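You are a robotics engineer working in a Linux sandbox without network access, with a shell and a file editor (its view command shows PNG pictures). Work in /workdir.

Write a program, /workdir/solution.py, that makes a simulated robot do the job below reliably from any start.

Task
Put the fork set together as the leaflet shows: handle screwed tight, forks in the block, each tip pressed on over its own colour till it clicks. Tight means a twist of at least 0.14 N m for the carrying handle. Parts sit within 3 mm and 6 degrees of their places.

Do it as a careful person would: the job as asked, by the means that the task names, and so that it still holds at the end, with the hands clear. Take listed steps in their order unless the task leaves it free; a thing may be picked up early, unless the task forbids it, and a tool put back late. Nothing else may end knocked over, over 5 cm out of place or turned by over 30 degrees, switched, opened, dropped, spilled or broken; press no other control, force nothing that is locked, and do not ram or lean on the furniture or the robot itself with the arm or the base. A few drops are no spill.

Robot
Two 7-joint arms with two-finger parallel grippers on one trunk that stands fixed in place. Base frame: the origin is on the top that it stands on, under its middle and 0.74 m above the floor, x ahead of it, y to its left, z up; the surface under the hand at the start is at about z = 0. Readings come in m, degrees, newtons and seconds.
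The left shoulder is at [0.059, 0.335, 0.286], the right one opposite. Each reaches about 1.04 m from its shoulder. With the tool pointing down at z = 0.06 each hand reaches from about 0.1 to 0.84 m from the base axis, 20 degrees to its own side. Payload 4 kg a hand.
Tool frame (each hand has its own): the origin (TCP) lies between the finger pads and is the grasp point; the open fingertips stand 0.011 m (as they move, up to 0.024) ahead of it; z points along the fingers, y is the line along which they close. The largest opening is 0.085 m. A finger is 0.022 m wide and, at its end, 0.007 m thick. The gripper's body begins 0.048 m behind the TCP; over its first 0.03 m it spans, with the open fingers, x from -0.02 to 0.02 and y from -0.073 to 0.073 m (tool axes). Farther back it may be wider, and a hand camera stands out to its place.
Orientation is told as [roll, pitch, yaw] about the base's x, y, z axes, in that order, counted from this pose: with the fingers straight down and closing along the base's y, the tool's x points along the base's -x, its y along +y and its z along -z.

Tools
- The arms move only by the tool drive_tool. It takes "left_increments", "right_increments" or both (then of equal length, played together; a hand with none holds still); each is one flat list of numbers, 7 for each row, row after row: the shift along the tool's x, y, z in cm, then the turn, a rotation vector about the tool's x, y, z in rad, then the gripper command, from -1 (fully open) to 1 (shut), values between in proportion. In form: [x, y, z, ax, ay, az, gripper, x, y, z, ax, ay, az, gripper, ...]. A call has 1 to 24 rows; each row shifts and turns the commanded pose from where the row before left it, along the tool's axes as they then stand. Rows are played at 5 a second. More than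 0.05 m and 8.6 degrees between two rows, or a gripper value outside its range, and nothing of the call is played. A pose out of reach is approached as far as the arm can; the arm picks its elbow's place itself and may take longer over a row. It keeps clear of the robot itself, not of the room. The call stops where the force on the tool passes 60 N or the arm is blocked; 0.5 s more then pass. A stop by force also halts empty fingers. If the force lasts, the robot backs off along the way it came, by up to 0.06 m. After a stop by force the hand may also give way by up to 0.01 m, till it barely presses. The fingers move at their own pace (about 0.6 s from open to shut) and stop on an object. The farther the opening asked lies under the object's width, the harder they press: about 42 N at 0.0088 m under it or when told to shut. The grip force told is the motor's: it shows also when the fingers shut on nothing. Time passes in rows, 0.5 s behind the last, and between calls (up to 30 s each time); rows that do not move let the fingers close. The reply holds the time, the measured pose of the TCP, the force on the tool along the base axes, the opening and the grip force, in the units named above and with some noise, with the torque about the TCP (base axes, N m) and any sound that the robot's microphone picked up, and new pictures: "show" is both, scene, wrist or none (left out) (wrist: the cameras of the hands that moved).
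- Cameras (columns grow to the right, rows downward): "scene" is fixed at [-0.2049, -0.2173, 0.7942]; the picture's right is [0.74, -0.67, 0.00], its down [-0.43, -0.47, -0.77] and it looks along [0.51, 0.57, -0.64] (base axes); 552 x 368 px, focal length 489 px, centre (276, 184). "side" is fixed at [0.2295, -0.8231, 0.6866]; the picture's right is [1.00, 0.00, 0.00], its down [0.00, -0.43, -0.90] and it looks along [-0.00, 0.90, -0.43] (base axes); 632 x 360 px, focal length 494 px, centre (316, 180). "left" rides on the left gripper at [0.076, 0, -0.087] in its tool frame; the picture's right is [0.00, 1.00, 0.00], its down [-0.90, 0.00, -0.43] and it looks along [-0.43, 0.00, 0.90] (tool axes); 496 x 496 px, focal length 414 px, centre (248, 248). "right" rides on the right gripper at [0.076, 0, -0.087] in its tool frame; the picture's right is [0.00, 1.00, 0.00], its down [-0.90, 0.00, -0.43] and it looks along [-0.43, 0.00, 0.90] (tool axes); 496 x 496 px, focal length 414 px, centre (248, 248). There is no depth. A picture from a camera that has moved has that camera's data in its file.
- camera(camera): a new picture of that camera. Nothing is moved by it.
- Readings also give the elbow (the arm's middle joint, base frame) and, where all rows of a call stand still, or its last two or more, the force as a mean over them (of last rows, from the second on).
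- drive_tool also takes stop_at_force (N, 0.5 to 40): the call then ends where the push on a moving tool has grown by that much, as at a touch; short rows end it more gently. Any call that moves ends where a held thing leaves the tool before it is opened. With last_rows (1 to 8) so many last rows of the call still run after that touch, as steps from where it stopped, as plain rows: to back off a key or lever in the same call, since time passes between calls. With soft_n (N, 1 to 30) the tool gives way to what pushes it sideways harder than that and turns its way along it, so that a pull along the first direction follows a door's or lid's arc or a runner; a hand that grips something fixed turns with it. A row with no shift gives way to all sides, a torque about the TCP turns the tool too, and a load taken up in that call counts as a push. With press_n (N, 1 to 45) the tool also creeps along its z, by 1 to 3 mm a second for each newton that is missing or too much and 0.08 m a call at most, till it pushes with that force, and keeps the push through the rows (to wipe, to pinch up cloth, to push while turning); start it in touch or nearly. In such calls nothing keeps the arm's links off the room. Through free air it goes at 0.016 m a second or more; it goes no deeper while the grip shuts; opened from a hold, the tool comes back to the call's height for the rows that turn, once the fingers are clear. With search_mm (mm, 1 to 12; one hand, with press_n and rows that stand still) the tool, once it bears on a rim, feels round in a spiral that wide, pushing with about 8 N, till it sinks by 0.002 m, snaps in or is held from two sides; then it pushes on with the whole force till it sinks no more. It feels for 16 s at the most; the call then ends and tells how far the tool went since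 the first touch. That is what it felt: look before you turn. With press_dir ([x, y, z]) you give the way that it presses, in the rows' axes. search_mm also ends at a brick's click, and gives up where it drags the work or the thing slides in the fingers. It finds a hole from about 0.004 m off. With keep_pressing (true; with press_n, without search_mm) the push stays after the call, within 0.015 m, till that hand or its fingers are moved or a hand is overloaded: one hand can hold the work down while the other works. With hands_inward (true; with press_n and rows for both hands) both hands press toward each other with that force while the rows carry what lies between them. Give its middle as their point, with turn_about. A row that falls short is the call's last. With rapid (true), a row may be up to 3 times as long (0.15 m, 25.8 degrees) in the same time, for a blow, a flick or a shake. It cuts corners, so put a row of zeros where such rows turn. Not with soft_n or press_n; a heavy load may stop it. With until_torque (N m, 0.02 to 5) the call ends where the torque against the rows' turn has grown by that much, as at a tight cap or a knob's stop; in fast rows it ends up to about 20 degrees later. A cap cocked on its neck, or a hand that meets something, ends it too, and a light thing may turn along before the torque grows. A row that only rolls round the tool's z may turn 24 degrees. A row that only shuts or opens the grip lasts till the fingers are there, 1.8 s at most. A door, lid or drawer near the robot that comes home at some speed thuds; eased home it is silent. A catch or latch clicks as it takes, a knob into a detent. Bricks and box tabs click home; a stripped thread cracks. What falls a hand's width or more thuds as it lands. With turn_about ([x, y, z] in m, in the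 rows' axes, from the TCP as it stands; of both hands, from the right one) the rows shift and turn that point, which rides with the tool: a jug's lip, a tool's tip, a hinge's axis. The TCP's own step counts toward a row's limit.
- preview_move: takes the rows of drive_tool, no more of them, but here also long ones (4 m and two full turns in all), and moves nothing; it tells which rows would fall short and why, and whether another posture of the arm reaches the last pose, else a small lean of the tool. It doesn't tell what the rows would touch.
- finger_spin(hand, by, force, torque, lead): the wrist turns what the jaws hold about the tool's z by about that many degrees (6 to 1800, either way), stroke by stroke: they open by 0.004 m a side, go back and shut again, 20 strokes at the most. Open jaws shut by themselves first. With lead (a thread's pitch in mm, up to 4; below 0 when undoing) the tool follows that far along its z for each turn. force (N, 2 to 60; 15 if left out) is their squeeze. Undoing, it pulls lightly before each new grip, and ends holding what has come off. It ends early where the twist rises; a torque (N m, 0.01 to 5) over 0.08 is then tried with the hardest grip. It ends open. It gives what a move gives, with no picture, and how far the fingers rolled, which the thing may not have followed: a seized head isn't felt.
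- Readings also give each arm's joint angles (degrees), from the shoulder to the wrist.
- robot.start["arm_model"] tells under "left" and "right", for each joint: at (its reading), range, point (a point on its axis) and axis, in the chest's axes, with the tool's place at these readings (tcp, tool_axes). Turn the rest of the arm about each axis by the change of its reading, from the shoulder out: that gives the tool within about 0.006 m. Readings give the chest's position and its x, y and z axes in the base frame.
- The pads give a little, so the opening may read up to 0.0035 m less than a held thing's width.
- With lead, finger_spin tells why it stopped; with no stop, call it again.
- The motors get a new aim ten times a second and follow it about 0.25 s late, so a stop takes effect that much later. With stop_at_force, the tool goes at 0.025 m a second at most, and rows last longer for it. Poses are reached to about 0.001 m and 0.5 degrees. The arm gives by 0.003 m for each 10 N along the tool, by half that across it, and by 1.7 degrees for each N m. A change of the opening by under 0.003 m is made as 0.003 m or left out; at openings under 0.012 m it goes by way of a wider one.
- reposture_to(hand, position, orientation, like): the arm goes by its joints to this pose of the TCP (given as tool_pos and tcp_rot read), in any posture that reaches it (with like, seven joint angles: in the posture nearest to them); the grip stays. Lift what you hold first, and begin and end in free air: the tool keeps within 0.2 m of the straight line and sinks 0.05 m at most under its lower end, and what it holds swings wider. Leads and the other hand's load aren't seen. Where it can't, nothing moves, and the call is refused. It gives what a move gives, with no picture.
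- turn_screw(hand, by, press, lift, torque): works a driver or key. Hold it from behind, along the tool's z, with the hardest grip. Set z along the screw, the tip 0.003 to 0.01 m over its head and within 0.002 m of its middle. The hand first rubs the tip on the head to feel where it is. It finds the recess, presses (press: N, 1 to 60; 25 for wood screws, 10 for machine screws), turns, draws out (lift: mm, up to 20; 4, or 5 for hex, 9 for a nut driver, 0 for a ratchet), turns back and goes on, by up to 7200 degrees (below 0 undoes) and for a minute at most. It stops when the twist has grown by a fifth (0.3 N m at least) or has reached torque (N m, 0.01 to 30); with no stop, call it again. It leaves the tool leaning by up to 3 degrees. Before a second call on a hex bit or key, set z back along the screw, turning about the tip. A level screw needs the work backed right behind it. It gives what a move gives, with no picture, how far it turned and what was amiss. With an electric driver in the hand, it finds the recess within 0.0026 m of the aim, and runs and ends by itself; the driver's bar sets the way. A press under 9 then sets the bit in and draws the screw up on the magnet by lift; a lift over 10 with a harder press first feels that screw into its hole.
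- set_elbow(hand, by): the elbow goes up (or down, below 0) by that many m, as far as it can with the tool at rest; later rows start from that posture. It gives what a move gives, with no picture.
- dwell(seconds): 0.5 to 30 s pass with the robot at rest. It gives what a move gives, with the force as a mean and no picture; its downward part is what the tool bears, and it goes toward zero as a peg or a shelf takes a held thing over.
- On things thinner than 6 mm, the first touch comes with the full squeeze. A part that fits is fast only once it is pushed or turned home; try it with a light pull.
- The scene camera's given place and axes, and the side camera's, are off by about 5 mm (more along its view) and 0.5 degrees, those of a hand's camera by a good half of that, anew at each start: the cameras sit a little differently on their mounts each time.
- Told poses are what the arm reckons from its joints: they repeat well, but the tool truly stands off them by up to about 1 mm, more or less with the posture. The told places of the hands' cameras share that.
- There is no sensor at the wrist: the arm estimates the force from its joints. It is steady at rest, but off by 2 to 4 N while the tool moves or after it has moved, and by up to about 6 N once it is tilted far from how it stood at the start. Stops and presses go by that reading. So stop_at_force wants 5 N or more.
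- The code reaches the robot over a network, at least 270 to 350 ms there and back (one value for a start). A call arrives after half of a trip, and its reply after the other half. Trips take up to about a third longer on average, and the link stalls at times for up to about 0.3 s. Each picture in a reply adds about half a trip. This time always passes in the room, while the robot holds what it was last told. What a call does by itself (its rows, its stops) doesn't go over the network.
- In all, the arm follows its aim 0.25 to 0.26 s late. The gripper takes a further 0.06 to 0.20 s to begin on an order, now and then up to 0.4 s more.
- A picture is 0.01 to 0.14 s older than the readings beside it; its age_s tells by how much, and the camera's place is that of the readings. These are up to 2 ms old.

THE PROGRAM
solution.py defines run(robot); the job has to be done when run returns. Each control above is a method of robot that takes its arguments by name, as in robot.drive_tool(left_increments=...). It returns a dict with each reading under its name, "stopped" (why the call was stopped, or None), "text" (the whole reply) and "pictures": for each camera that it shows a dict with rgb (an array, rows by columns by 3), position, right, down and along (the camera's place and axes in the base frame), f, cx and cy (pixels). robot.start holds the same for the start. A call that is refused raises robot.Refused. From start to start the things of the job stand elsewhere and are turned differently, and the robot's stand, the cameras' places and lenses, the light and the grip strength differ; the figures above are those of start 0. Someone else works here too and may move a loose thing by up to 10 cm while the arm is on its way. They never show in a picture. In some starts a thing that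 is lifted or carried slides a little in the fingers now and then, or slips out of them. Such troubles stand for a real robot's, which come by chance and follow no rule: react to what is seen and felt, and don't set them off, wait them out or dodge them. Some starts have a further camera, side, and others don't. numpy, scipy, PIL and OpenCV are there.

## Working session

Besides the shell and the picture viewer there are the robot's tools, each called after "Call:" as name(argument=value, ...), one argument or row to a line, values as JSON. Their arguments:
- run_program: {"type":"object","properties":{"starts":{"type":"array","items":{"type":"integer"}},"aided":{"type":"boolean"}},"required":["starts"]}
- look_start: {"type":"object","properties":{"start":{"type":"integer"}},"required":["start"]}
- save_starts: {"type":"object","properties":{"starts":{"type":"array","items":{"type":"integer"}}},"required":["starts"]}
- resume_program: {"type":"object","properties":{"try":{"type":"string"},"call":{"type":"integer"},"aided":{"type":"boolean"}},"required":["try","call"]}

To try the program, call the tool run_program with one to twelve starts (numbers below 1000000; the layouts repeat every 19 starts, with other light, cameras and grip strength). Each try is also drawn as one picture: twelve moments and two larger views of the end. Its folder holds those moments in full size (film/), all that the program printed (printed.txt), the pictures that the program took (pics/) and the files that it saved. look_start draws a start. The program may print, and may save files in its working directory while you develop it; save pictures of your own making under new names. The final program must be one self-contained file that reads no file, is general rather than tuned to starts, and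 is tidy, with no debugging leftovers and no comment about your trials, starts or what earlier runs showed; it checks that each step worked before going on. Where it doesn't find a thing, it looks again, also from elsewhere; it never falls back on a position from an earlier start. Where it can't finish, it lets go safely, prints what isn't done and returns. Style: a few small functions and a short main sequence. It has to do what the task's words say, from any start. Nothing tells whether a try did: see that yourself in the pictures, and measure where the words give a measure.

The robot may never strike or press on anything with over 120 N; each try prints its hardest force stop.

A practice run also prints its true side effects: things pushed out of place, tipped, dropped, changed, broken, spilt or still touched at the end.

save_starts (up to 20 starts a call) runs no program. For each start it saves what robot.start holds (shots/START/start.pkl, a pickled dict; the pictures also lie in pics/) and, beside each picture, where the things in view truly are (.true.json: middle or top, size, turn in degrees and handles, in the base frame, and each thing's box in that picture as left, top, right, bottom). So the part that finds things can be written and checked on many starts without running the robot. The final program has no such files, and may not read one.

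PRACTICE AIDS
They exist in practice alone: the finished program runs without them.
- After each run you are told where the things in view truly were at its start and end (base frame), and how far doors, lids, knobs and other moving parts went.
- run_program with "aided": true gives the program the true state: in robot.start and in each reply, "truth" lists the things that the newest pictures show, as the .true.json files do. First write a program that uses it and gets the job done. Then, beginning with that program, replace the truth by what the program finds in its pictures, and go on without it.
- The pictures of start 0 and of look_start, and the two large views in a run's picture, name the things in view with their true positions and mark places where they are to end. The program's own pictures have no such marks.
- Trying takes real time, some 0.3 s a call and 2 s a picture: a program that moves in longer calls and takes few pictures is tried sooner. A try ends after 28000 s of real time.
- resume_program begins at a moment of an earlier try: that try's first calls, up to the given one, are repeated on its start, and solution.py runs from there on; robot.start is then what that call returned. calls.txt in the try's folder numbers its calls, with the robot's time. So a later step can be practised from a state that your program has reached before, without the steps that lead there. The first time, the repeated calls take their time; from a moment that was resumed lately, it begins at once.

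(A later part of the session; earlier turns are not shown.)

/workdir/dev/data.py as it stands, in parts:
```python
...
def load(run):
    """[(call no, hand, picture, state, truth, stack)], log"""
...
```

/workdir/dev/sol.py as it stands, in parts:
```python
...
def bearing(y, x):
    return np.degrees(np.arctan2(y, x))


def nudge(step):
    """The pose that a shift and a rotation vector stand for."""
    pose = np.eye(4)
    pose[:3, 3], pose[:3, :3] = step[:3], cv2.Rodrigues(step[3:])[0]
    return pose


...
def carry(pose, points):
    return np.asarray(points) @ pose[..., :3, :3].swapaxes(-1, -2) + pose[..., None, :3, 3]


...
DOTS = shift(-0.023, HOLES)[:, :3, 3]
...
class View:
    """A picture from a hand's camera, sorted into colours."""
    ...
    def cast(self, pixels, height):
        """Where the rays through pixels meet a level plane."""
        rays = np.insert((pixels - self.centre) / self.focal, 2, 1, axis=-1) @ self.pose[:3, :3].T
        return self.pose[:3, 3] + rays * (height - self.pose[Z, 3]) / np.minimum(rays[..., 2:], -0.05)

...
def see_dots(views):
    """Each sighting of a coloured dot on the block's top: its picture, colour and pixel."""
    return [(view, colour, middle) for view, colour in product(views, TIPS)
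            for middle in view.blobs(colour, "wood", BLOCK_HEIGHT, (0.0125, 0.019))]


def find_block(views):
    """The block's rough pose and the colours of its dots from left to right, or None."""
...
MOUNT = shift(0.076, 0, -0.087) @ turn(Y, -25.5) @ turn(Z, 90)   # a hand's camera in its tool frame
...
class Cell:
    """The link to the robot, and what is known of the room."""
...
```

Call:
run_program(
  starts=[128,129,130,131,132,133,134,135,136,137,138,139],
  aided=false,
)

```text
start 128: the program ran to its end; ended at 1085 s after 399 calls; force stops 0; side effects: none; picture: runs/021_start128/film.png
truly, at the start (base frame, m): dipping fork middle [0.36, 0.668, 0.03], turned -91.0 degrees; dipping fork middle [0.359, 0.627, 0.03], turned -91.0 degrees; dipping fork middle [0.359, 0.586, 0.03], turned -91.0 degrees; dipping fork middle [0.358, 0.545, 0.03], turned -91.0 degrees; dipping fork middle [0.358, 0.504, 0.03], turned -91.0 degrees; dipping fork middle [0.357, 0.463, 0.03], turned -91.0 degrees; carrying handle middle [0.216, 0.133, 0.016], turned 92.0 degrees; red fork tip middle [0.254, 0.32, 0.009], turned 176.0 degrees; yellow fork tip middle [0.207, 0.28, 0.009], turned -120.0 degrees; green fork tip middle [0.271, 0.25, 0.009], turned -36.0 degrees; blue fork tip middle [0.228, 0.025, 0.009], turned 32.0 degrees; white fork tip middle [0.165, 0.419, 0.009], turned 159.0 degrees; purple fork tip middle [0.268, 0.062, 0.009], turned -75.0 degrees; fork block middle [0.35, 0.235, 0.081], turned -90.0 degrees; small shallot middle [0.371, -0.108, 0.02], turned -115.0 degrees; bouillon cube middle [0.431, -0.108, 0.02], turned -108.0 degrees
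truly, at the end (base frame, m): dipping fork middle [0.356, 0.104, 0.133], turned -57.0 degrees; dipping fork middle [0.356, 0.142, 0.133], turned -47.0 degrees; dipping fork middle [0.356, 0.18, 0.133], turned -32.0 degrees; dipping fork middle [0.357, 0.366, 0.133], turned -135.0 degrees; dipping fork middle [0.357, 0.328, 0.133], turned -158.0 degrees; dipping fork middle [0.357, 0.29, 0.133], turned -159.0 degrees; carrying handle middle [0.356, 0.235, 0.205], turned -43.0 degrees; red fork tip middle [0.357, 0.366, 0.244], turned -174.0 degrees; yellow fork tip middle [0.357, 0.328, 0.244], turned -172.0 degrees; green fork tip middle [0.357, 0.29, 0.244], turned -5.0 degrees; blue fork tip middle [0.356, 0.18, 0.244], turned 13.0 degrees; white fork tip middle [0.356, 0.142, 0.244], turned 129.0 degrees; purple fork tip middle [0.356, 0.104, 0.244], turned -85.0 degrees; yellow infuser basket middle [0.328, -0.645, 0.028], turned -90.0 degrees; green infuser basket middle [0.236, -0.645, 0.028], turned -90.0 degrees; marble holder middle [0.311, -0.44, 0.015], turned -90.0 degrees

start 129: the program ran to its end; ended at 959 s after 338 calls; force stops 0; side effects: none; picture: runs/021_start129/film.png
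truly, at the start (base frame, m): dipping fork middle [0.376, 0.756, 0.03], turned -96.0 degrees; dipping fork middle [0.372, 0.715, 0.03], turned -96.0 degrees; dipping fork middle [0.368, 0.674, 0.03], turned -96.0 degrees; dipping fork middle [0.364, 0.633, 0.03], turned -96.0 degrees; dipping fork middle [0.36, 0.592, 0.03], turned -96.0 degrees; dipping fork middle [0.356, 0.552, 0.03], turned -96.0 degrees; carrying handle middle [0.512, 0.083, 0.016], turned -29.0 degrees; red fork tip middle [0.274, 0.12, 0.009], turned 169.0 degrees; yellow fork tip middle [0.309, 0.252, 0.009], turned -7.0 degrees; green fork tip middle [0.242, 0.45, 0.009], turned 142.0 degrees; blue fork tip middle [0.319, 0.309, 0.009], turned 3.0 degrees; white fork tip middle [0.267, 0.397, 0.009], turned 87.0 degrees; purple fork tip middle [0.216, 0.515, 0.009], turned 48.0 degrees; fork block middle [0.4, 0.335, 0.081], turned -90.0 degrees; leaflet middle [0.609, 0.583, 0.133], turned -89.0 degrees; notched rest middle [0.385, 0.652, 0.016], turned -96.0 degrees
truly, at the end (base frame, m): dipping fork middle [0.406, 0.204, 0.133], turned -45.0 degrees; dipping fork middle [0.406, 0.242, 0.133], turned -44.0 degrees; dipping fork middle [0.407, 0.28, 0.133], turned -39.0 degrees; dipping fork middle [0.406, 0.466, 0.133], turned -153.0 degrees; dipping fork middle [0.407, 0.428, 0.133], turned -157.0 degrees; dipping fork middle [0.406, 0.39, 0.133], turned -140.0 degrees; carrying handle middle [0.406, 0.335, 0.205], turned -149.0 degrees; red fork tip middle [0.406, 0.466, 0.244], turned 159.0 degrees; yellow fork tip middle [0.407, 0.428, 0.244], turned 14.0 degrees; green fork tip middle [0.406, 0.39, 0.245], turned -155.0 degrees; blue fork tip middle [0.407, 0.28, 0.244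], turned 13.0 degrees; white fork tip middle [0.406, 0.242, 0.244], turned 76.0 degrees; purple fork tip middle [0.406, 0.204, 0.244], turned 79.0 degrees; green infuser basket middle [0.286, -0.545, 0.028], turned -90.0 degrees; yellow infuser basket middle [0.378, -0.545, 0.028], turned -90.0 degrees; fork block middle [0.4, 0.335, 0.081], turned -90.0 degrees

start 130: the program ran to its end; ended at 1467 s after 550 calls; force stops 0; side effects: none; picture: runs/021_start130/film.png
truly, at the start (base frame, m): dipping fork middle [0.279, 0.391, 0.03], turned -84.0 degrees; dipping fork middle [0.284, 0.35, 0.03], turned -84.0 degrees; dipping fork middle [0.288, 0.31, 0.03], turned -84.0 degrees; dipping fork middle [0.293, 0.269, 0.03], turned -84.0 degrees; dipping fork middle [0.297, 0.228, 0.03], turned -84.0 degrees; dipping fork middle [0.302, 0.187, 0.03], turned -84.0 degrees; carrying handle middle [0.197, -0.245, 0.016], turned 86.0 degrees; red fork tip middle [0.425, -0.043, 0.009], turned -121.0 degrees; yellow fork tip middle [0.088, 0.064, 0.009], turned 160.0 degrees; green fork tip middle [0.221, -0.118, 0.009], turned -16.0 degrees; blue fork tip middle [0.188, 0.089, 0.009], turned -136.0 degrees; white fork tip middle [0.381, -0.347, 0.009], turned -81.0 degrees; purple fork tip middle [0.083, -0.063, 0.009], turned 42.0 degrees; leaflet middle [0.535, 0.22, 0.133], turned -90.0 degrees; fork block middle [0.3, -0.065, 0.081], turned -90.0 degrees; notched rest middle [0.31, 0.291, 0.016], turned -84.0 degrees
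truly, at the end (base frame, m): dipping fork middle [0.306, -0.196, 0.133], turned -118.0 degrees; dipping fork middle [0.307, -0.158, 0.133], turned -18.0 degrees; dipping fork middle [0.306, -0.12, 0.133], turned -20.0 degrees; dipping fork middle [0.306, 0.067, 0.133], turned -165.0 degrees; dipping fork middle [0.306, 0.029, 0.133], turned 133.0 degrees; dipping fork middle [0.306, -0.01, 0.133], turned 139.0 degrees; carrying handle middle [0.306, -0.065, 0.205], turned 68.0 degrees; red fork tip middle [0.306, 0.067, 0.244], turned -122.0 degrees; yellow fork tip middle [0.306, 0.029, 0.244], turned 128.0 degrees; green fork tip middle [0.306, -0.01, 0.244], turned 3.0 degrees; blue fork tip middle [0.306, -0.12, 0.244], turned -167.0 degrees; white fork tip middle [0.307, -0.158, 0.244], turned -12.0 degrees; purple fork tip middle [0.306, -0.196, 0.244], turned -167.0 degrees; leaflet middle [0.535, 0.22, 0.133], turned -90.0 degrees; lime chunk middle [0.261, -0.528, 0.021], turned -82.0 degrees; red cherry pepper middle [0.321, -0.528, 0.021], turned -67.0 degrees

start 131: the program ran to its end; ended at 1133 s after 422 calls; force stops 0; side effects: none; picture: runs/021_start131/film.png
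truly, at the start (base frame, m): dipping fork middle [0.297, 0.392, 0.03], turned -84.0 degrees; dipping fork middle [0.302, 0.351, 0.03], turned -84.0 degrees; dipping fork middle [0.306, 0.311, 0.03], turned -84.0 degrees; dipping fork middle [0.311, 0.27, 0.03], turned -84.0 degrees; dipping fork middle [0.315, 0.229, 0.03], turned -84.0 degrees; dipping fork middle [0.32, 0.188, 0.03], turned -84.0 degrees; carrying handle middle [0.13, -0.128, 0.016], turned 142.0 degrees; red fork tip middle [0.262, -0.216, 0.009], turned -78.0 degrees; yellow fork tip middle [0.285, -0.079, 0.009], turned -103.0 degrees; green fork tip middle [0.302, -0.201, 0.009], turned 145.0 degrees; blue fork tip middle [0.281, -0.138, 0.009], turned -111.0 degrees; white fork tip middle [0.225, 0.107, 0.009], turned 172.0 degrees; purple fork tip middle [0.265, 0.047, 0.009], turned 32.0 degrees; fork block middle [0.4, -0.065, 0.081], turned -90.0 degrees; notched rest middle [0.328, 0.292, 0.016], turned -84.0 degrees; leaflet middle [0.608, 0.204, 0.133], turned -91.0 degrees
truly, at the end (base frame, m): dipping fork middle [0.407, -0.196, 0.133], turned -140.0 degrees; dipping fork middle [0.407, -0.158, 0.133], turned -105.0 degrees; dipping fork middle [0.406, -0.12, 0.133], turned -73.0 degrees; dipping fork middle [0.406, 0.066, 0.133], turned 143.0 degrees; dipping fork middle [0.406, 0.027, 0.133], turned 153.0 degrees; dipping fork middle [0.406, -0.01, 0.133], turned -131.0 degrees; carrying handle middle [0.406, -0.065, 0.205], turned -168.0 degrees; red fork tip middle [0.406, 0.066, 0.244], turned -49.0 degrees; yellow fork tip middle [0.406, 0.027, 0.244], turned -99.0 degrees; green fork tip middle [0.406, -0.01, 0.244], turned 163.0 degrees; blue fork tip middle [0.406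, -0.12, 0.244], turned -102.0 degrees; white fork tip middle [0.407, -0.158, 0.244], turned 102.0 degrees; purple fork tip middle [0.407, -0.196, 0.244], turned -18.0 degrees; lemongrass chunk middle [0.301, -0.528, 0.019], turned -80.0 degrees; lime chunk middle [0.361, -0.528, 0.021], turned -82.0 degrees; mushroom cap middle [0.301, -0.468, 0.02], turned -78.0 degrees

start 132: the program ran to its end; ended at 1736 s after 687 calls; force stops 0; side effects: none; picture: runs/021_start132/film.png
truly, at the start (base frame, m): dipping fork middle [0.278, 0.665, 0.03], turned -82.0 degrees; dipping fork middle [0.284, 0.625, 0.03], turned -82.0 degrees; dipping fork middle [0.29, 0.584, 0.03], turned -82.0 degrees; dipping fork middle [0.296, 0.544, 0.03], turned -82.0 degrees; dipping fork middle [0.302, 0.503, 0.03], turned -82.0 degrees; dipping fork middle [0.307, 0.463, 0.03], turned -82.0 degrees; carrying handle middle [0.158, 0.188, 0.016], turned -71.0 degrees; red fork tip middle [0.188, 0.011, 0.009], turned 92.0 degrees; yellow fork tip middle [0.035, 0.228, 0.009], turned 66.0 degrees; green fork tip middle [0.177, 0.346, 0.009], turned 144.0 degrees; blue fork tip middle [0.08, 0.157, 0.009], turned 12.0 degrees; white fork tip middle [0.126, 0.082, 0.009], turned -7.0 degrees; purple fork tip middle [0.168, 0.52, 0.009], turned -72.0 degrees; bouillon cube middle [0.381, -0.108, 0.02], turned -108.0 degrees; small shallot middle [0.321, -0.108, 0.02], turned -115.0 degrees; fork block middle [0.3, 0.235, 0.081], turned -90.0 degrees
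truly, at the end (base frame, m): dipping fork middle [0.306, 0.105, 0.133], turned -70.0 degrees; dipping fork middle [0.306, 0.142, 0.133], turned -57.0 degrees; dipping fork middle [0.305, 0.18, 0.133], turned -33.0 degrees; dipping fork middle [0.306, 0.366, 0.133], turned 174.0 degrees; dipping fork middle [0.306, 0.328, 0.133], turned -170.0 degrees; dipping fork middle [0.306, 0.29, 0.133], turned 145.0 degrees; carrying handle middle [0.306, 0.235, 0.205], turned -60.0 degrees; red fork tip middle [0.306, 0.366, 0.244], turned 141.0 degrees; yellow fork tip middle [0.035, 0.228, 0.009], turned 66.0 degrees; green fork tip middle [0.177, 0.346, 0.009], turned 144.0 degrees; blue fork tip middle [0.08, 0.157, 0.009], turned 12.0 degrees; white fork tip middle [0.126, 0.082, 0.009], turned -7.0 degrees; purple fork tip middle [0.168, 0.52, 0.009], turned -72.0 degrees; yellow infuser basket middle [0.278, -0.645, 0.028], turned -90.0 degrees; notched rest middle [0.312, 0.567, 0.016], turned -82.0 degrees; red infuser basket middle [0.37, -0.645, 0.028], turned -90.0 degrees

start 133: the program ran to its end; ended at 972 s after 351 calls; force stops 0; side effects: none; picture: runs/021_start133/film.png
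truly, at the start (base frame, m): dipping fork middle [0.343, 0.723, 0.03], turned -90.0 degrees; dipping fork middle [0.343, 0.682, 0.03], turned -90.0 degrees; dipping fork middle [0.343, 0.641, 0.03], turned -90.0 degrees; dipping fork middle [0.343, 0.6, 0.03], turned -90.0 degrees; dipping fork middle [0.343, 0.559, 0.03], turned -90.0 degrees; dipping fork middle [0.343, 0.518, 0.03], turned -90.0 degrees; carrying handle middle [0.35, 0.051, 0.016], turned 113.0 degrees; red fork tip middle [0.454, 0.293, 0.009], turned 132.0 degrees; yellow fork tip middle [0.137, 0.236, 0.009], turned 27.0 degrees; green fork tip middle [0.233, 0.328, 0.009], turned 78.0 degrees; blue fork tip middle [0.268, 0.453, 0.009], turned -146.0 degrees; white fork tip middle [0.245, 0.371, 0.009], turned -101.0 degrees; purple fork tip middle [0.269, 0.072, 0.009], turned -126.0 degrees; small shallot middle [0.371, -0.058, 0.02], turned -115.0 degrees; bouillon cube middle [0.431, -0.058, 0.02], turned -108.0 degrees; small peeled clove middle [0.311, -0.058, 0.02], turned -93.0 degrees
truly, at the end (base frame, m): dipping fork middle [0.356, 0.154, 0.133], turned -65.0 degrees; dipping fork middle [0.356, 0.192, 0.133], turned -55.0 degrees; dipping fork middle [0.357, 0.23, 0.133], turned -45.0 degrees; dipping fork middle [0.357, 0.416, 0.133], turned -142.0 degrees; dipping fork middle [0.357, 0.378, 0.133], turned -172.0 degrees; dipping fork middle [0.356, 0.34, 0.133], turned -157.0 degrees; carrying handle middle [0.356, 0.285, 0.205], turned -51.0 degrees; red fork tip middle [0.357, 0.416, 0.244], turned 151.0 degrees; yellow fork tip middle [0.357, 0.378, 0.244], turned -44.0 degrees; green fork tip middle [0.356, 0.34, 0.244], turned 49.0 degrees; blue fork tip middle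 [0.357, 0.23, 0.244], turned -147.0 degrees; white fork tip middle [0.356, 0.192, 0.244], turned -120.0 degrees; purple fork tip middle [0.356, 0.154, 0.244], turned 94.0 degrees; yellow infuser basket middle [0.328, -0.595, 0.028], turned -90.0 degrees; green infuser basket middle [0.236, -0.595, 0.028], turned -90.0 degrees; red infuser basket middle [0.42, -0.595, 0.028], turned -90.0 degrees

start 134: the program ran to its end; ended at 1010 s after 360 calls; force stops 0; side effects: none; picture: runs/021_start134/film.png
truly, at the start (base frame, m): dipping fork middle [0.224, 0.704, 0.03], turned -76.0 degrees; dipping fork middle [0.233, 0.664, 0.03], turned -76.0 degrees; dipping fork middle [0.243, 0.625, 0.03], turned -76.0 degrees; dipping fork middle [0.253, 0.585, 0.03], turned -76.0 degrees; dipping fork middle [0.263, 0.545, 0.03], turned -76.0 degrees; dipping fork middle [0.272, 0.505, 0.03], turned -76.0 degrees; carrying handle middle [0.252, 0.051, 0.016], turned 115.0 degrees; red fork tip middle [0.234, 0.269, 0.009], turned 145.0 degrees; yellow fork tip middle [0.191, 0.214, 0.009], turned 139.0 degrees; green fork tip middle [0.163, 0.391, 0.009], turned 169.0 degrees; blue fork tip middle [0.262, 0.326, 0.009], turned 9.0 degrees; white fork tip middle [0.183, 0.291, 0.009], turned 90.0 degrees; purple fork tip middle [0.441, 0.475, 0.009], turned -104.0 degrees; leaflet middle [0.585, 0.57, 0.133], turned -90.0 degrees; notched rest middle [0.267, 0.609, 0.016], turned -76.0 degrees; small shallot middle [0.371, -0.058, 0.02], turned -115.0 degrees
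truly, at the end (base frame, m): dipping fork middle [0.357, 0.154, 0.133], turned -55.0 degrees; dipping fork middle [0.356, 0.192, 0.133], turned -34.0 degrees; dipping fork middle [0.356, 0.23, 0.133], turned -20.0 degrees; dipping fork middle [0.357, 0.416, 0.133], turned -144.0 degrees; dipping fork middle [0.357, 0.378, 0.133], turned -165.0 degrees; dipping fork middle [0.357, 0.34, 0.133], turned -168.0 degrees; carrying handle middle [0.356, 0.285, 0.205], turned -59.0 degrees; red fork tip middle [0.357, 0.416, 0.244], turned 175.0 degrees; yellow fork tip middle [0.357, 0.378, 0.244], turned 40.0 degrees; green fork tip middle [0.357, 0.34, 0.244], turned 108.0 degrees; blue fork tip middle [0.356, 0.23, 0.244], turned -5.0 degrees; white fork tip middle [0.356, 0.192, 0.244], turned 72.0 degrees; purple fork tip middle [0.357, 0.154, 0.244], turned -174.0 degrees; yellow infuser basket middle [0.328, -0.595, 0.028], turned -90.0 degrees; green infuser basket middle [0.236, -0.595, 0.028], turned -90.0 degrees; notched rest middle [0.267, 0.609, 0.016], turned -76.0 degrees

start 135: the program ran to its end; ended at 1146 s after 443 calls; force stops 0; side effects: none; picture: runs/021_start135/film.png
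truly, at the start (base frame, m): dipping fork middle [0.269, 0.721, 0.03], turned -85.0 degrees; dipping fork middle [0.273, 0.68, 0.03], turned -85.0 degrees; dipping fork middle [0.277, 0.64, 0.03], turned -85.0 degrees; dipping fork middle [0.281, 0.599, 0.03], turned -85.0 degrees; dipping fork middle [0.284, 0.558, 0.03], turned -85.0 degrees; dipping fork middle [0.288, 0.517, 0.03], turned -85.0 degrees; carrying handle middle [0.476, 0.169, 0.016], turned 12.0 degrees; red fork tip middle [0.311, 0.054, 0.009], turned -1.0 degrees; yellow fork tip middle [0.433, 0.448, 0.009], turned 109.0 degrees; green fork tip middle [0.482, 0.294, 0.009], turned 82.0 degrees; blue fork tip middle [0.141, 0.415, 0.009], turned 4.0 degrees; white fork tip middle [0.431, 0.388, 0.009], turned -158.0 degrees; purple fork tip middle [0.223, 0.102, 0.009], turned 79.0 degrees; small shallot middle [0.371, -0.058, 0.02], turned -115.0 degrees; bouillon cube middle [0.431, -0.058, 0.02], turned -108.0 degrees; small peeled clove middle [0.311, -0.058, 0.02], turned -93.0 degrees
truly, at the end (base frame, m): dipping fork middle [0.357, 0.154, 0.133], turned -67.0 degrees; dipping fork middle [0.356, 0.192, 0.133], turned -51.0 degrees; dipping fork middle [0.356, 0.23, 0.133], turned -37.0 degrees; dipping fork middle [0.357, 0.416, 0.133], turned -157.0 degrees; dipping fork middle [0.357, 0.378, 0.133], turned -177.0 degrees; dipping fork middle [0.357, 0.34, 0.133], turned -179.0 degrees; carrying handle middle [0.356, 0.285, 0.205], turned -160.0 degrees; red fork tip middle [0.357, 0.416, 0.244], turned 59.0 degrees; yellow fork tip middle [0.357, 0.378, 0.244], turned 121.0 degrees; green fork tip middle [0.357, 0.34, 0.244], turned 101.0 degrees; blue fork tip middle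 [0.356, 0.23, 0.244], turned -19.0 degrees; white fork tip middle [0.356, 0.192, 0.244], turned 113.0 degrees; purple fork tip middle [0.357, 0.154, 0.244], turned 166.0 degrees; yellow infuser basket middle [0.328, -0.595, 0.028], turned -90.0 degrees; green infuser basket middle [0.236, -0.595, 0.028], turned -90.0 degrees; notched rest middle [0.298, 0.621, 0.016], turned -85.0 degrees

start 136: the program ran to its end; ended at 1511 s after 578 calls; force stops 0; side effects: none; picture: runs/021_start136/film.png
truly, at the start (base frame, m): dipping fork middle [0.347, 0.35, 0.03], turned -81.0 degrees; dipping fork middle [0.353, 0.309, 0.03], turned -81.0 degrees; dipping fork middle [0.36, 0.269, 0.03], turned -81.0 degrees; dipping fork middle [0.366, 0.228, 0.03], turned -81.0 degrees; dipping fork middle [0.373, 0.188, 0.03], turned -81.0 degrees; dipping fork middle [0.379, 0.147, 0.03], turned -81.0 degrees; carrying handle middle [0.185, -0.009, 0.016], turned -119.0 degrees; red fork tip middle [0.305, 0.05, 0.009], turned 9.0 degrees; yellow fork tip middle [0.272, 0.218, 0.009], turned -51.0 degrees; green fork tip middle [0.273, -0.03, 0.009], turned -79.0 degrees; blue fork tip middle [0.565, -0.163, 0.009], turned -138.0 degrees; white fork tip middle [0.298, -0.285, 0.009], turned 108.0 degrees; purple fork tip middle [0.137, -0.164, 0.009], turned -139.0 degrees; fork block middle [0.4, -0.065, 0.081], turned -90.0 degrees; notched rest middle [0.382, 0.252, 0.016], turned -81.0 degrees; leaflet middle [0.604, 0.17, 0.133], turned -90.0 degrees
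truly, at the end (base frame, m): dipping fork middle [0.406, -0.196, 0.133], turned -108.0 degrees; dipping fork middle [0.406, -0.157, 0.133], turned -85.0 degrees; dipping fork middle [0.406, -0.12, 0.133], turned -68.0 degrees; dipping fork middle [0.406, 0.066, 0.133], turned -136.0 degrees; dipping fork middle [0.406, 0.028, 0.133], turned -115.0 degrees; dipping fork middle [0.406, -0.01, 0.133], turned -109.0 degrees; carrying handle middle [0.406, -0.065, 0.205], turned 69.0 degrees; red fork tip middle [0.406, 0.066, 0.244], turned -24.0 degrees; yellow fork tip middle [0.406, 0.028, 0.244], turned -114.0 degrees; green fork tip middle [0.406, -0.01, 0.244], turned 166.0 degrees; blue fork tip middle [0.406, -0.12, 0.244], turned -125.0 degrees; white fork tip middle [0.406, -0.157, 0.244], turned -98.0 degrees; purple fork tip middle [0.406, -0.196, 0.244], turned -38.0 degrees; lemongrass chunk middle [0.301, -0.528, 0.019], turned -80.0 degrees; lime chunk middle [0.361, -0.528, 0.021], turned -82.0 degrees; mushroom cap middle [0.301, -0.468, 0.02], turned -78.0 degrees

start 137: the program ran to its end; ended at 1250 s after 450 calls; force stops 0; side effects: none; picture: runs/021_start137/film.png
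truly, at the start (base frame, m): dipping fork middle [0.34, 0.463, 0.03], turned -83.0 degrees; dipping fork middle [0.344, 0.422, 0.03], turned -83.0 degrees; dipping fork middle [0.349, 0.381, 0.03], turned -83.0 degrees; dipping fork middle [0.354, 0.34, 0.03], turned -83.0 degrees; dipping fork middle [0.358, 0.3, 0.03], turned -83.0 degrees; dipping fork middle [0.363, 0.259, 0.03], turned -83.0 degrees; carrying handle middle [0.218, -0.001, 0.016], turned 162.0 degrees; red fork tip middle [0.251, -0.189, 0.009], turned -161.0 degrees; yellow fork tip middle [0.222, -0.132, 0.009], turned 2.0 degrees; green fork tip middle [0.449, -0.166, 0.009], turned -165.0 degrees; blue fork tip middle [0.317, 0.075, 0.009], turned 160.0 degrees; white fork tip middle [0.289, 0.195, 0.009], turned -31.0 degrees; purple fork tip middle [0.303, 0.016, 0.009], turned 99.0 degrees; fork block middle [0.4, 0.035, 0.081], turned -90.0 degrees; notched rest middle [0.371, 0.363, 0.016], turned -83.0 degrees; leaflet middle [0.611, 0.264, 0.133], turned -85.0 degrees
truly, at the end (base frame, m): dipping fork middle [0.407, -0.096, 0.133], turned -92.0 degrees; dipping fork middle [0.406, -0.058, 0.133], turned -63.0 degrees; dipping fork middle [0.406, -0.02, 0.133], turned -62.0 degrees; dipping fork middle [0.407, 0.166, 0.133], turned -89.0 degrees; dipping fork middle [0.406, 0.128, 0.133], turned -55.0 degrees; dipping fork middle [0.406, 0.09, 0.133], turned -111.0 degrees; carrying handle middle [0.406, 0.035, 0.205], turned -144.0 degrees; red fork tip middle [0.407, 0.166, 0.244], turned -111.0 degrees; yellow fork tip middle [0.406, 0.128, 0.244], turned 55.0 degrees; green fork tip middle [0.406, 0.09, 0.244], turned -137.0 degrees; blue fork tip middle [0.406, -0.02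, 0.244], turned 148.0 degrees; white fork tip middle [0.406, -0.058, 0.244], turned -73.0 degrees; purple fork tip middle [0.407, -0.096, 0.244], turned 69.0 degrees; notched rest middle [0.371, 0.358, 0.016], turned -84.0 degrees; lemongrass chunk middle [0.301, -0.428, 0.019], turned -80.0 degrees; marble holder middle [0.361, -0.64, 0.015], turned -90.0 degrees

start 138: the program ran to its end; ended at 1146 s after 429 calls; force stops 0; side effects: none; picture: runs/021_start138/film.png
truly, at the start (base frame, m): dipping fork middle [0.396, 0.397, 0.03], turned -93.0 degrees; dipping fork middle [0.394, 0.356, 0.03], turned -93.0 degrees; dipping fork middle [0.393, 0.315, 0.03], turned -93.0 degrees; dipping fork middle [0.391, 0.274, 0.03], turned -93.0 degrees; dipping fork middle [0.389, 0.233, 0.03], turned -93.0 degrees; dipping fork middle [0.387, 0.192, 0.03], turned -93.0 degrees; carrying handle middle [0.203, -0.096, 0.016], turned -175.0 degrees; red fork tip middle [0.292, -0.017, 0.009], turned 105.0 degrees; yellow fork tip middle [0.172, 0.032, 0.009], turned -81.0 degrees; green fork tip middle [0.254, -0.171, 0.009], turned 20.0 degrees; blue fork tip middle [0.248, 0.049, 0.009], turned -19.0 degrees; white fork tip middle [0.39, -0.319, 0.009], turned -40.0 degrees; purple fork tip middle [0.319, -0.177, 0.009], turned -90.0 degrees; fork block middle [0.4, -0.065, 0.081], turned -90.0 degrees; leaflet middle [0.627, 0.204, 0.133], turned -89.0 degrees; notched rest middle [0.411, 0.294, 0.016], turned -93.0 degrees
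truly, at the end (base frame, m): dipping fork middle [0.406, -0.196, 0.133], turned -126.0 degrees; dipping fork middle [0.406, -0.158, 0.133], turned -97.0 degrees; dipping fork middle [0.406, -0.12, 0.133], turned -72.0 degrees; dipping fork middle [0.406, 0.066, 0.133], turned -134.0 degrees; dipping fork middle [0.406, 0.028, 0.133], turned -116.0 degrees; dipping fork middle [0.406, -0.01, 0.133], turned -121.0 degrees; carrying handle middle [0.406, -0.065, 0.205], turned -168.0 degrees; red fork tip middle [0.406, 0.066, 0.244], turned 115.0 degrees; yellow fork tip middle [0.406, 0.028, 0.244], turned 37.0 degrees; green fork tip middle [0.406, -0.01, 0.244], turned 10.0 degrees; blue fork tip middle [0.406, -0.12, 0.244], turned 102.0 degrees; white fork tip middle [0.406, -0.158, 0.244], turned -71.0 degrees; purple fork tip middle [0.406, -0.196, 0.244], turned -129.0 degrees; lemongrass chunk middle [0.301, -0.528, 0.019], turned -80.0 degrees; lime chunk middle [0.361, -0.528, 0.021], turned -82.0 degrees; mushroom cap middle [0.301, -0.468, 0.02], turned -78.0 degrees

start 139: the program ran to its end; ended at 909 s after 318 calls; force stops 0; side effects: none; picture: runs/021_start139/film.png
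truly, at the start (base frame, m): dipping fork middle [0.315, 0.373, 0.03], turned -106.0 degrees; dipping fork middle [0.304, 0.333, 0.03], turned -106.0 degrees; dipping fork middle [0.292, 0.294, 0.03], turned -106.0 degrees; dipping fork middle [0.281, 0.254, 0.03], turned -106.0 degrees; dipping fork middle [0.27, 0.215, 0.03], turned -106.0 degrees; dipping fork middle [0.259, 0.176, 0.03], turned -106.0 degrees; carrying handle middle [0.171, -0.017, 0.016], turned 21.0 degrees; red fork tip middle [0.509, -0.303, 0.009], turned 70.0 degrees; yellow fork tip middle [0.515, -0.084, 0.009], turned 10.0 degrees; green fork tip middle [0.279, -0.053, 0.009], turned -102.0 degrees; blue fork tip middle [0.27, -0.15, 0.009], turned 155.0 degrees; white fork tip middle [0.288, -0.226, 0.009], turned 148.0 degrees; purple fork tip middle [0.321, -0.034, 0.009], turned -122.0 degrees; fork block middle [0.4, -0.065, 0.081], turned -90.0 degrees; notched rest middle [0.306, 0.269, 0.016], turned -106.0 degrees; leaflet middle [0.635, 0.22, 0.133], turned -90.0 degrees
truly, at the end (base frame, m): dipping fork middle [0.407, -0.196, 0.133], turned -90.0 degrees; dipping fork middle [0.406, -0.157, 0.133], turned -82.0 degrees; dipping fork middle [0.406, -0.12, 0.133], turned -72.0 degrees; dipping fork middle [0.406, 0.066, 0.133], turned -93.0 degrees; dipping fork middle [0.406, 0.028, 0.133], turned -93.0 degrees; dipping fork middle [0.406, -0.01, 0.133], turned -110.0 degrees; carrying handle middle [0.406, -0.065, 0.205], turned -156.0 degrees; red fork tip middle [0.406, 0.066, 0.244], turned 128.0 degrees; yellow fork tip middle [0.406, 0.028, 0.244], turned -12.0 degrees; green fork tip middle [0.406, -0.01, 0.244], turned -142.0 degrees; blue fork tip middle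 [0.406, -0.12, 0.244], turned 175.0 degrees; white fork tip middle [0.406, -0.157, 0.244], turned 180.0 degrees; purple fork tip middle [0.407, -0.196, 0.244], turned 80.0 degrees; lemongrass chunk middle [0.301, -0.528, 0.019], turned -80.0 degrees; lime chunk middle [0.361, -0.528, 0.021], turned -82.0 degrees; mushroom cap middle [0.301, -0.468, 0.02], turned -78.0 degrees
```

```bash
cd /workdir; python dev/odd.py 021; grep -n -B3 -A2 "touch green" runs/021_start129/dbg.txt | cut -c1-200
```

```text
== 021_start128
[136 t=434] fetched fork left lean -70 roll -10 gap 0.0133
 insert 127.4
 insert 126.8
 insert 126.9
 insert 125.7
 insert 126.5
 insert 125.0
The fork set is put together.
cpu 88 MB 232 calls 400 pics 31
== 021_start129
[143 t=459] fetched fork left lean -70 roll 0 gap 0.0132
 insert 127.9
 insert 127.9
The fork set is put together.
cpu 81 MB 233 calls 339 pics 31
== 021_start130
[140 t=475] fetched fork left lean 70 roll 0 gap 0.0132
 [142] REFUSED reposture_to it found no way there; nothing moved
[141 t=477] NOWAY left insert/travel/choose
[141 t=477] NOWAY left run/bring/insert/travel
Mishap: the left arm has no free way.
 lay_down 9.1
[240 t=713] EXAMINE fork [ 0.523 -0.183 0.03 ] -> fork [ 0.531 -0.237 0.007] tilt 90
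[290 t=863] fetched fork right lean -90 roll 30 gap 0.0132
[304 t=904] NOWAY right reach_for/travel/choose
[304 t=904] NOWAY right pick_up/reach_for/travel
Mishap: the purple tip is not in the hand as it should be.
[527 t=1414] EXAMINE purple tip [ 0.138 -0.014 0.009] -> purple tip [ 0.139 -0.014 0.008] tilt 0
The fork set is put together.
cpu 174 MB 374 calls 550 pics 77
== 021_start131
[72 t=160] hover handle [ 0.131 -0.127 0.016] tilt 90 like 0.02 ag 0.28 moved 1.1
Mishap: the handle has moved.
[167 t=353] EXAMINE handle [ 0.195 -0.163 0.016] -> handle [ 0.195 -0.162 0.016] tilt 90
The fork set is put together.
cpu 117 MB 370 calls 423 pics 54
== 021_start132
[145 t=466] fetched fork left lean -80 roll -10 gap 0.0133
[145 t=466] NOWAY left insert/travel/choose
[145 t=466] NOWAY left run/bring/insert/travel
Mishap: the left arm has no free way.
 lay_down 9.1
[250 t=719] EXAMINE fork [0.485 0.018 0.03 ] -> fork [0.515 0.059 0.007] tilt 90
 [367] DEVIATES bring/pick_up/feel/follow elbow 11 tcp 14.4 [69. 52. 21. 89. 9. 37. 94.] [68. 51. 21. 89. 9. 39. 94.]
Mishap: something is in the way of the fingers at the yellow tip.
[471 t=1249] EXAMINE yellow tip [0.272 0.371 0.009] -> yellow tip [0.283 0.329 0.143] tilt 0
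Mishap: the yellow tip can't be gripped where it lies.
[575 t=1479] EXAMINE yellow tip [0.272 0.372 0.009] -> yellow tip [0.283 0.329 0.143] tilt 0
Mishap: the yellow tip can't be gripped where it lies.
[679 t=1707] EXAMINE yellow tip [0.272 0.373 0.009] -> yellow tip [0.283 0.329 0.143] tilt 0
Mishap: the yellow tip can't be gripped where it lies.
Not done: the yellow tip, the green tip, the blue tip, the white tip, the purple tip.
cpu 169 MB 487 calls 688 pics 116
== 021_start133
[273 t=790] fetched green tip right lean 22 roll 0 gap 0.0168
[285 t=824] NOWAY right reach_for/travel/choose
[285 t=824] NOWAY right pick_up/reach_for/travel
The fork set is put together.
cpu 86 MB 233 calls 352 pics 31
== 021_start134
[203 t=615] hover fork [0.222 0.705 0.03 ] tilt 90 like 0.30 ag 0.50 moved 3.2
The fork set is put together.
cpu 84 MB 232 calls 361 pics 31
== 021_start135
[200 t=609] hover fork [0.267 0.722 0.03 ] tilt 90 like 0.29 ag 0.48 moved 1.5
[312 t=882] hover purple tip [0.221 0.103 0.009] tilt 0 like 0.00 ag 0.17 moved 1.7
Mishap: the purple tip has moved.
[415 t=1086] EXAMINE purple tip [0.185 0.055 0.009] -> purple tip [0.186 0.055 0.008] tilt 0
The fork set is put together.
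cpu 98 MB 373 calls 444 pics 54
== 021_start136
[304 t=884] fetched white tip left lean 7 roll 0 gap 0.0166
 [305 t=887.0] bring/insert/travel/follow STOP stopped in row 10 (left hand): the held thing left the tool HEARD thud
Mishap: the white tip has left the hand.
[399 t=1080] EXAMINE white tip [ 0.68 -0.088 0.009] -> white tip [ 0.681 -0.089 0.009] tilt 90
[409 t=1098] fetched white tip left lean 120 roll 0 gap 0.0163
Mishap: the white tip has to be laid down and gripped anew.
 lay_down -0.0
[504 t=1323] EXAMINE white tip [0.511 0.164 0.009] -> None
[519 t=1367] EXAMINE white tip [0.509 0.204 0.009] -> None
[537 t=1412] EXAMINE white tip [ 0.399 -0.317 0.009] -> white tip [ 0.399 -0.317 0.008] tilt 90
The fork set is put together.
cpu 164 MB 483 calls 579 pics 85
== 021_start137
[82 t=182] fetched handle left lean -80 roll -10 gap 0.0097
 insert 8.6
 [87 t=201.2] bring/insert STOP stopped in row 3 (left hand): it sank and bears again, or is held from two sides HEARD None
[135 t=445] fetched fork left lean 70 roll 0 gap 0.0132
 [137] REFUSED reposture_to it found no way there; nothing moved
[136 t=446] NOWAY left insert/travel/choose
[136 t=446] NOWAY left run/bring/insert/travel
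Mishap: the left arm has no free way.
 lay_down 9.9
[233 t=682] EXAMINE fork [ 0.578 -0.159 0.03 ] -> fork [ 0.583 -0.213 0.007] tilt 90
[281 t=824] fetched fork left lean 70 roll 0 gap 0.0132
[294 t=858] touch fork 3.0
[297 t=869] hover fork [0.344 0.418 0.03 ] tilt 90 like 0.32 ag 0.65 moved 5.8
[302 t=878] fetched fork left lean 70 roll 0 gap 0.0132
[312 t=907] touch fork 3.1
[315 t=919] hover fork [0.34 0.459 0.03 ] tilt 90 like 0.34 ag 0.64 moved 6.0
[322 t=930] fetched fork left lean 70 roll -10 gap 0.0132
 insert 16.3
[333 t=963] touch fork 3.2
[340 t=980] fetched red tip left lean 0 roll 0 gap 0.0168
 insert 7.7
 [347] DEVIATES bring/insert/release/follow elbow 1 tcp 7.3 [-35. 12. 12. 92. -3. 77. -44.] [-34. 12. 12. 93. -3. 75. -43.]
[357 t=1036] fetched yellow tip left lean 0 roll 0 gap 0.0168
[367 t=1058] touch yellow tip 3.4
[374 t=1077] fetched green tip left lean 0 roll 0 gap 0.0168
[384 t=1098] touch green tip 3.5
The fork set is put together.
cpu 151 MB 371 calls 450 pics 54
== 021_start138
Mishap: the purple tip is not in the hand as it should be.
[405 t=1090] EXAMINE purple tip [ 0.284 -0.119 0.009] -> purple tip [ 0.285 -0.119 0.008] tilt 0
The fork set is put together.
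cpu 118 MB 373 calls 430 pics 54
== 021_start139
The fork set is put together.
cpu 107 MB 233 calls 319 pics 31
45-[262 t=770] fetched green tip left lean -30 roll 0 gap 0.0165
46-    insert 0.1
47-  [269 t=789.1] install/press_home/touch/feel/follow STOP stopped in row 5 (left hand): the force on the tool changed by as much as was asked; the commanded pose now lies on the row's line, as far 
48:[270 t=791] touch green tip 0.3
49-[275 t=810] hover blue tip [0.319 0.309 0.009] tilt 0 like 1.00 ag 0.89 moved 0.6
50-[279 t=816] fetched blue tip right lean 22 roll 0 gap 0.0165
```

```bash
cd /workdir; grep -n "HEARD" runs/021_start129/dbg.txt | sed 's/the force on the tool changed by as much as was asked; the commanded pose now lies on the row.s line//' | cut -c1-220; grep -h "block " runs/021_start137/dbg.txt;  cat > /tmp/a.py <<'E'
import sys; sys.path[:0]=['/workdir/dev']
import data, numpy as np
D,L=data.load('021_start129')
for l in L[250:272]:
    r=l[3]
    if 'left_tool_pos' in r: print(l[0],l[4][-30:],np.array(r['left_tool_pos'])*1e3,r['left_wrist_force'],r.get('heard'),{k:v for k,v in l[2].items() if 'incr' not in k and k not in('like','position','orientation')})
D,L=data.load('021_start132')
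print(L[367][3]['text'])
E
python /tmp/a.py; grep -h "HEARD snap" runs/0{16,17,18,21}*/dbg.txt | sed 's/.*\] //; s/ STOP.*//' | sort | uniq -c
```

```text
7:  [96 t=328.6] install/screw_tight STOP the twist at the wrist rose to the torque asked for HEARD None
37:  [233 t=703.3] install/press_home/touch STOP None HEARD snap
42:  [253 t=750.7] install/press_home/touch STOP None HEARD snap
47:  [269 t=789.1] install/press_home/touch/feel/follow STOP stopped in row 5 (left hand): , as far along as the tool got HEARD snap
52:  [289 t=845.1] install/press_home/touch STOP None HEARD snap
57:  [314 t=906.8] install/press_home/touch STOP None HEARD snap
62:  [332 t=947.7] install/press_home/touch STOP None HEARD snap
[59 t=112] block right True [0.4065 0.0352 0.1497]
[75 t=143] block left True [0.4084 0.0339 0.1469]
[215 t=639] block left True [0.4081 0.0338 0.147 ]
[215 t=639] block right True [0.4067 0.0351 0.1501]
250 ll/bring/insert/release/follow [413.7 393.5 307.8] [0.4, 0.6, -1.4] None {}
251 _home/touch/over/travel/follow [405.6 427.7 312.5] [-1.3, -0.7, -0.9] None {}
252 l/press_home/touch/feel/follow [405.9 428.  278.2] [-0.7, -1.3, 0.8] None {'stop_at_force': 7}
253 install/press_home/touch [407.1 428.2 276.6] [-6.2, -2.0, 33.6] snap {'press_n': 35}
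254 all/press_home/touch/go/follow [404.6 428.4 295.4] [0.6, -1.9, 0.6] None {}
255 all/press_home/touch/go/follow [405.9 427.4 313.5] [0.3, -2.6, -0.2] None {}
256 ick_up/reach_for/travel/follow [272.1 473.5  78.4] [0.2, -2.7, 1.1] None {}
257 install/bring/pick_up/snap [272.2 473.5  78.7] [0.1, -2.7, 1.1] None {}
259 nstall/bring/pick_up/go/follow [260.5 464.3  53.2] [-0.2, -0.6, 1.0] None {}
260 tall/bring/pick_up/feel/follow [248.8 455.9  28.2] [1.0, -1.5, 2.8] None {'stop_at_force': 9}
261 install/bring/pick_up/jaws [249.1 456.1  28.3] [0.8, -1.6, 3.0] None {}
262 nstall/bring/pick_up/go/follow [257.  461.6  65.2] [0.6, -3.3, -0.6] None {}
263 all/bring/insert/travel/follow [405.1 399.1 284.7] [-0.2, -2.9, 0.0] None {}
264 install/bring/insert/go/follow [404.2 399.9 284.7] [-0.7, -2.6, 0.0] None {}
265 stall/bring/insert/feel/follow [404.7 399.  264.4] [-0.4, -3.8, 1.5] None {'stop_at_force': 7}
266 tall/bring/insert/release/jaws [404.7 399.  264.4] [-0.3, -4.1, 0.7] None {}
267 ll/bring/insert/release/follow [400.3 423.4 308.1] [-0.1, -1.7, 1.6] None {}
268 _home/touch/over/travel/follow [406.  389.7 312.9] [-0.6, -2.1, -0.5] None {}
269 l/press_home/touch/feel/follow [405.6 390.6 278.3] [0.9, -3.5, 3.3] snap {'stop_at_force': 7}
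270 all/press_home/touch/go/follow [405.5 389.7 312.4] [1.5, -1.2, -0.4] None {}
271 p/reach_for/park/travel/follow [279.6 555.6 396. ] [-0.3, -2.5, 1.2] None {}
t: 1032.0
left_tool_pos: [0.2789, 0.5549, 0.3958]
left_tcp_rot: [0.0, 0.1, -135.1]
left_wrist_force: [0.8, -1.3, -0.6]
left_torque: [0.17, 0.09, 0.05]
left_finger_gap: 0.0
left_gripper_force: 36.4
left_joint angles: [-36.1, -0.5, 9.9, 90.7, 0.1, 89.6, 1.0]
left_elbow: [0.055, 0.333, 0.7071]
right_tool_pos: [0.0453, 0.2246, 0.042]
right_tcp_rot: [0.2, -21.8, 160.1]
right_wrist_force: [0.9, 1.2, -0.8]
right_torque: [0.09, 0.11, 0.02]
right_finger_gap: 0.0316
right_gripper_force: 0.0
right_joint angles: [67.4, 50.9, -20.6, 89.1, -9.1, 38.5, -93.1]
right_elbow: [0.19, -0.032, 0.5527]
right hand out of reach, approached as far as the arm can: row 2 (row 2: the arm would meet the robot's body; short by 0.005 m and 0.0 degrees)
right joints allow a turn about the tool's z of: [120.0, 0.0]
chest position: [0.0, 0.0002, 0.2858]
chest axes: [[1.0, 0.0, 0.0], [0.0, 1.0, 0.0], [0.0, 0.0, 1.0]]
      8 install/bring/insert/feel/follow
     95 install/press_home/touch
      6 install/press_home/touch/feel/follow
```

```bash
cd /workdir; cat > dev/t_calib_dump.py <<'E'
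import sys,glob,pickle,os; sys.path[:0]=['/workdir/dev']
import sol as S, data, numpy as np
for run in sys.argv[1:]:
    if os.path.exists(f'/tmp/cal_{run}.pkl'): continue
    D,L=data.load(run); D=[d for d in D if 'survey' in d[5]]
    class R: start=L[0][3]
    c=S.Cell(R); V=[]
    for n,h,p,st,tr,stack in D:
        c.state=st; V.append(S.View(p,c.arms[h=='right']))
    block,colours=S.find_block(V)
    dots=[(v.arm.name,V.index(v),v.tool,v.focal,v.centre,col,px,v.cast(px,.15)) for v,col,px in S.see_dots(V)]
    pickle.dump((block,colours,dots),open(f'/tmp/cal_{run}.pkl','wb'))
E
export OMP_NUM_THREADS=1; ls -d runs/0{18,19,20,21}_*/log.pkl | cut -d/ -f2 | xargs -P2 -n4 python dev/t_calib_dump.py; cat > dev/t_calib.py <<'E'
import sys,glob,pickle; sys.path[:0]=['/workdir/dev']
from sol import *
np.set_printoptions(precision=2,suppress=True,linewidth=200)
def cal(block,colours,dots,h,zs=.001,w=.5,loss='soft_l1',fs=1.,ms=(0.002, 0.002, 0.004, 0.005, 0.005, 0.005),rep=1):
    places=dict(zip(colours,DOTS[:,None])); D=[d for d in dots if d[0]==h and norm(d[7]-carry(block,places[d[5]]))<.014]
    tools=np.array([d[2] for d in D]); points=np.array([places[d[5]] for d in D]); pixels=np.array([d[6] for d in D])
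    slack=np.array([[.02,.02,zs,0,0,.1],ms])
    poses=lambda s:(block@nudge(s[:6]*slack[0]),MOUNT@nudge(s[6:]*slack[1]))
    def misses(s):
        p,m=poses(s); l=carry(inv(tools@m)@p,points)[:,0]
        return np.r_[(l[:,:2]/l[:,2:]*D[0][3]+D[0][4]-pixels).ravel(),np.tile(w*s/rep**.5,rep)]
    r=least_squares(misses,np.zeros(12),loss=loss,f_scale=fs); p,m=poses(r.x)
    true=np.array([round((p[0,3]-.0064)/.05)*.05+.0064,round((p[1,3]-.035)/.05)*.05+.035,.15])
    return np.r_[(p[:3,3]-true)*1e3,bearing(p[1,0],p[0,0])],r,D,slack
if __name__=='__main__':
  F=sorted(glob.glob('/tmp/cal_*.pkl')); P=[pickle.load(open(f,'rb')) for f in F]
  for k in [{},dict(zs=0),dict(zs=.0003),dict(zs=.0003,loss='cauchy',fs=.5),dict(zs=0,loss='cauchy',fs=.5),dict(zs=0,fs=.3),dict(zs=0,w=1.),dict(zs=0,w=.25),dict(zs=.0005,w=1.,rep=20)]:
    E=np.array([cal(*p,h,**k)[0] for p in P for h in ('left','right')]); i=np.hypot(*E[:,:2].T).argmax()
    print(k,E.mean(0),E.std(0),np.abs(E).max(0),F[i//2][9:-4],i%2)
  e,r,D,slack=cal(*P[[i for i,f in enumerate(F) if '137' in f][0]],'left'); print(e,r.x)
  for d,m in zip(D,r.fun[:-12].reshape(-1,2)): print(d[1],d[5][0],m,end='; ')
E
python dev/t_calib.py
```

```text
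{} [-0.34  0.02  0.09  0.04] [0.51 0.51 0.64 0.12] [1.97 1.73 3.06 0.46] 021_start137 0
{'zs': 0} [-0.33  0.06  0.    0.04] [0.39 0.51 0.   0.11] [1.23 1.86 0.   0.35] 018_start9 0
{'zs': 0.0003} [-0.34  0.05  0.03  0.04] [0.42 0.51 0.24 0.11] [1.22 1.83 0.94 0.35] 018_start9 0
{'zs': 0.0003, 'loss': 'cauchy', 'fs': 0.5} [-0.35  0.05  0.09  0.04] [0.42 0.51 0.35 0.11] [1.47 1.83 1.62 0.35] 018_start9 0
{'zs': 0, 'loss': 'cauchy', 'fs': 0.5} [-0.33  0.06  0.    0.04] [0.39 0.51 0.   0.12] [1.22 1.84 0.   0.35] 018_start9 0
{'zs': 0, 'fs': 0.3} [-0.33  0.06  0.    0.04] [0.39 0.51 0.   0.11] [1.22 1.85 0.   0.35] 018_start9 0
{'zs': 0, 'w': 1.0} [-0.33  0.06  0.    0.03] [0.39 0.51 0.   0.12] [1.23 1.9  0.   0.34] 018_start9 0
{'zs': 0, 'w': 0.25} [-0.33  0.05  0.    0.05] [0.39 0.51 0.   0.12] [1.22 1.82 0.   0.49] 018_start9 0
{'zs': 0.0005, 'w': 1.0, 'rep': 20} [-0.34  0.05  0.04  0.02] [0.41 0.51 0.18 0.12] [1.24 1.88 0.66 0.34] 018_start9 0
[ 1.97 -1.12 -3.06  0.46] [ 0.06 -0.05 -3.06 -0.    0.    0.11 -0.57  0.5   1.98  0.8  -0.16 -1.98]
1 r [ 0.01 -1.51]; 1 y [ 0.35 -1.45]; 7 r [-0.06 -0.19]; 7 y [-0.16 -0.2 ]; 7 g [-0.16 -0.14]; 7 b [-0.57 -0.02]; 7 w [-0.58 -0.1 ]; 15 r [0.4  0.39]; 15 y [0.24 0.4 ]; 15 g [0.16 0.3 ]; 15 b [-0.2   0.18]; 15 w [-0.3   0.08]; 15 p [-0.37  0.06]; 16 r [-0.04  0.66]; 16 y [0.03 0.26]; 16 g [0.3  0.22]; 16 b [ 0.13 -0.08]; 16 w [-0.13 -0.09]; 16 p [-0.58  0.14]; 17 y [0.72 0.05]; 17 g [0.6  0.08]; 
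```

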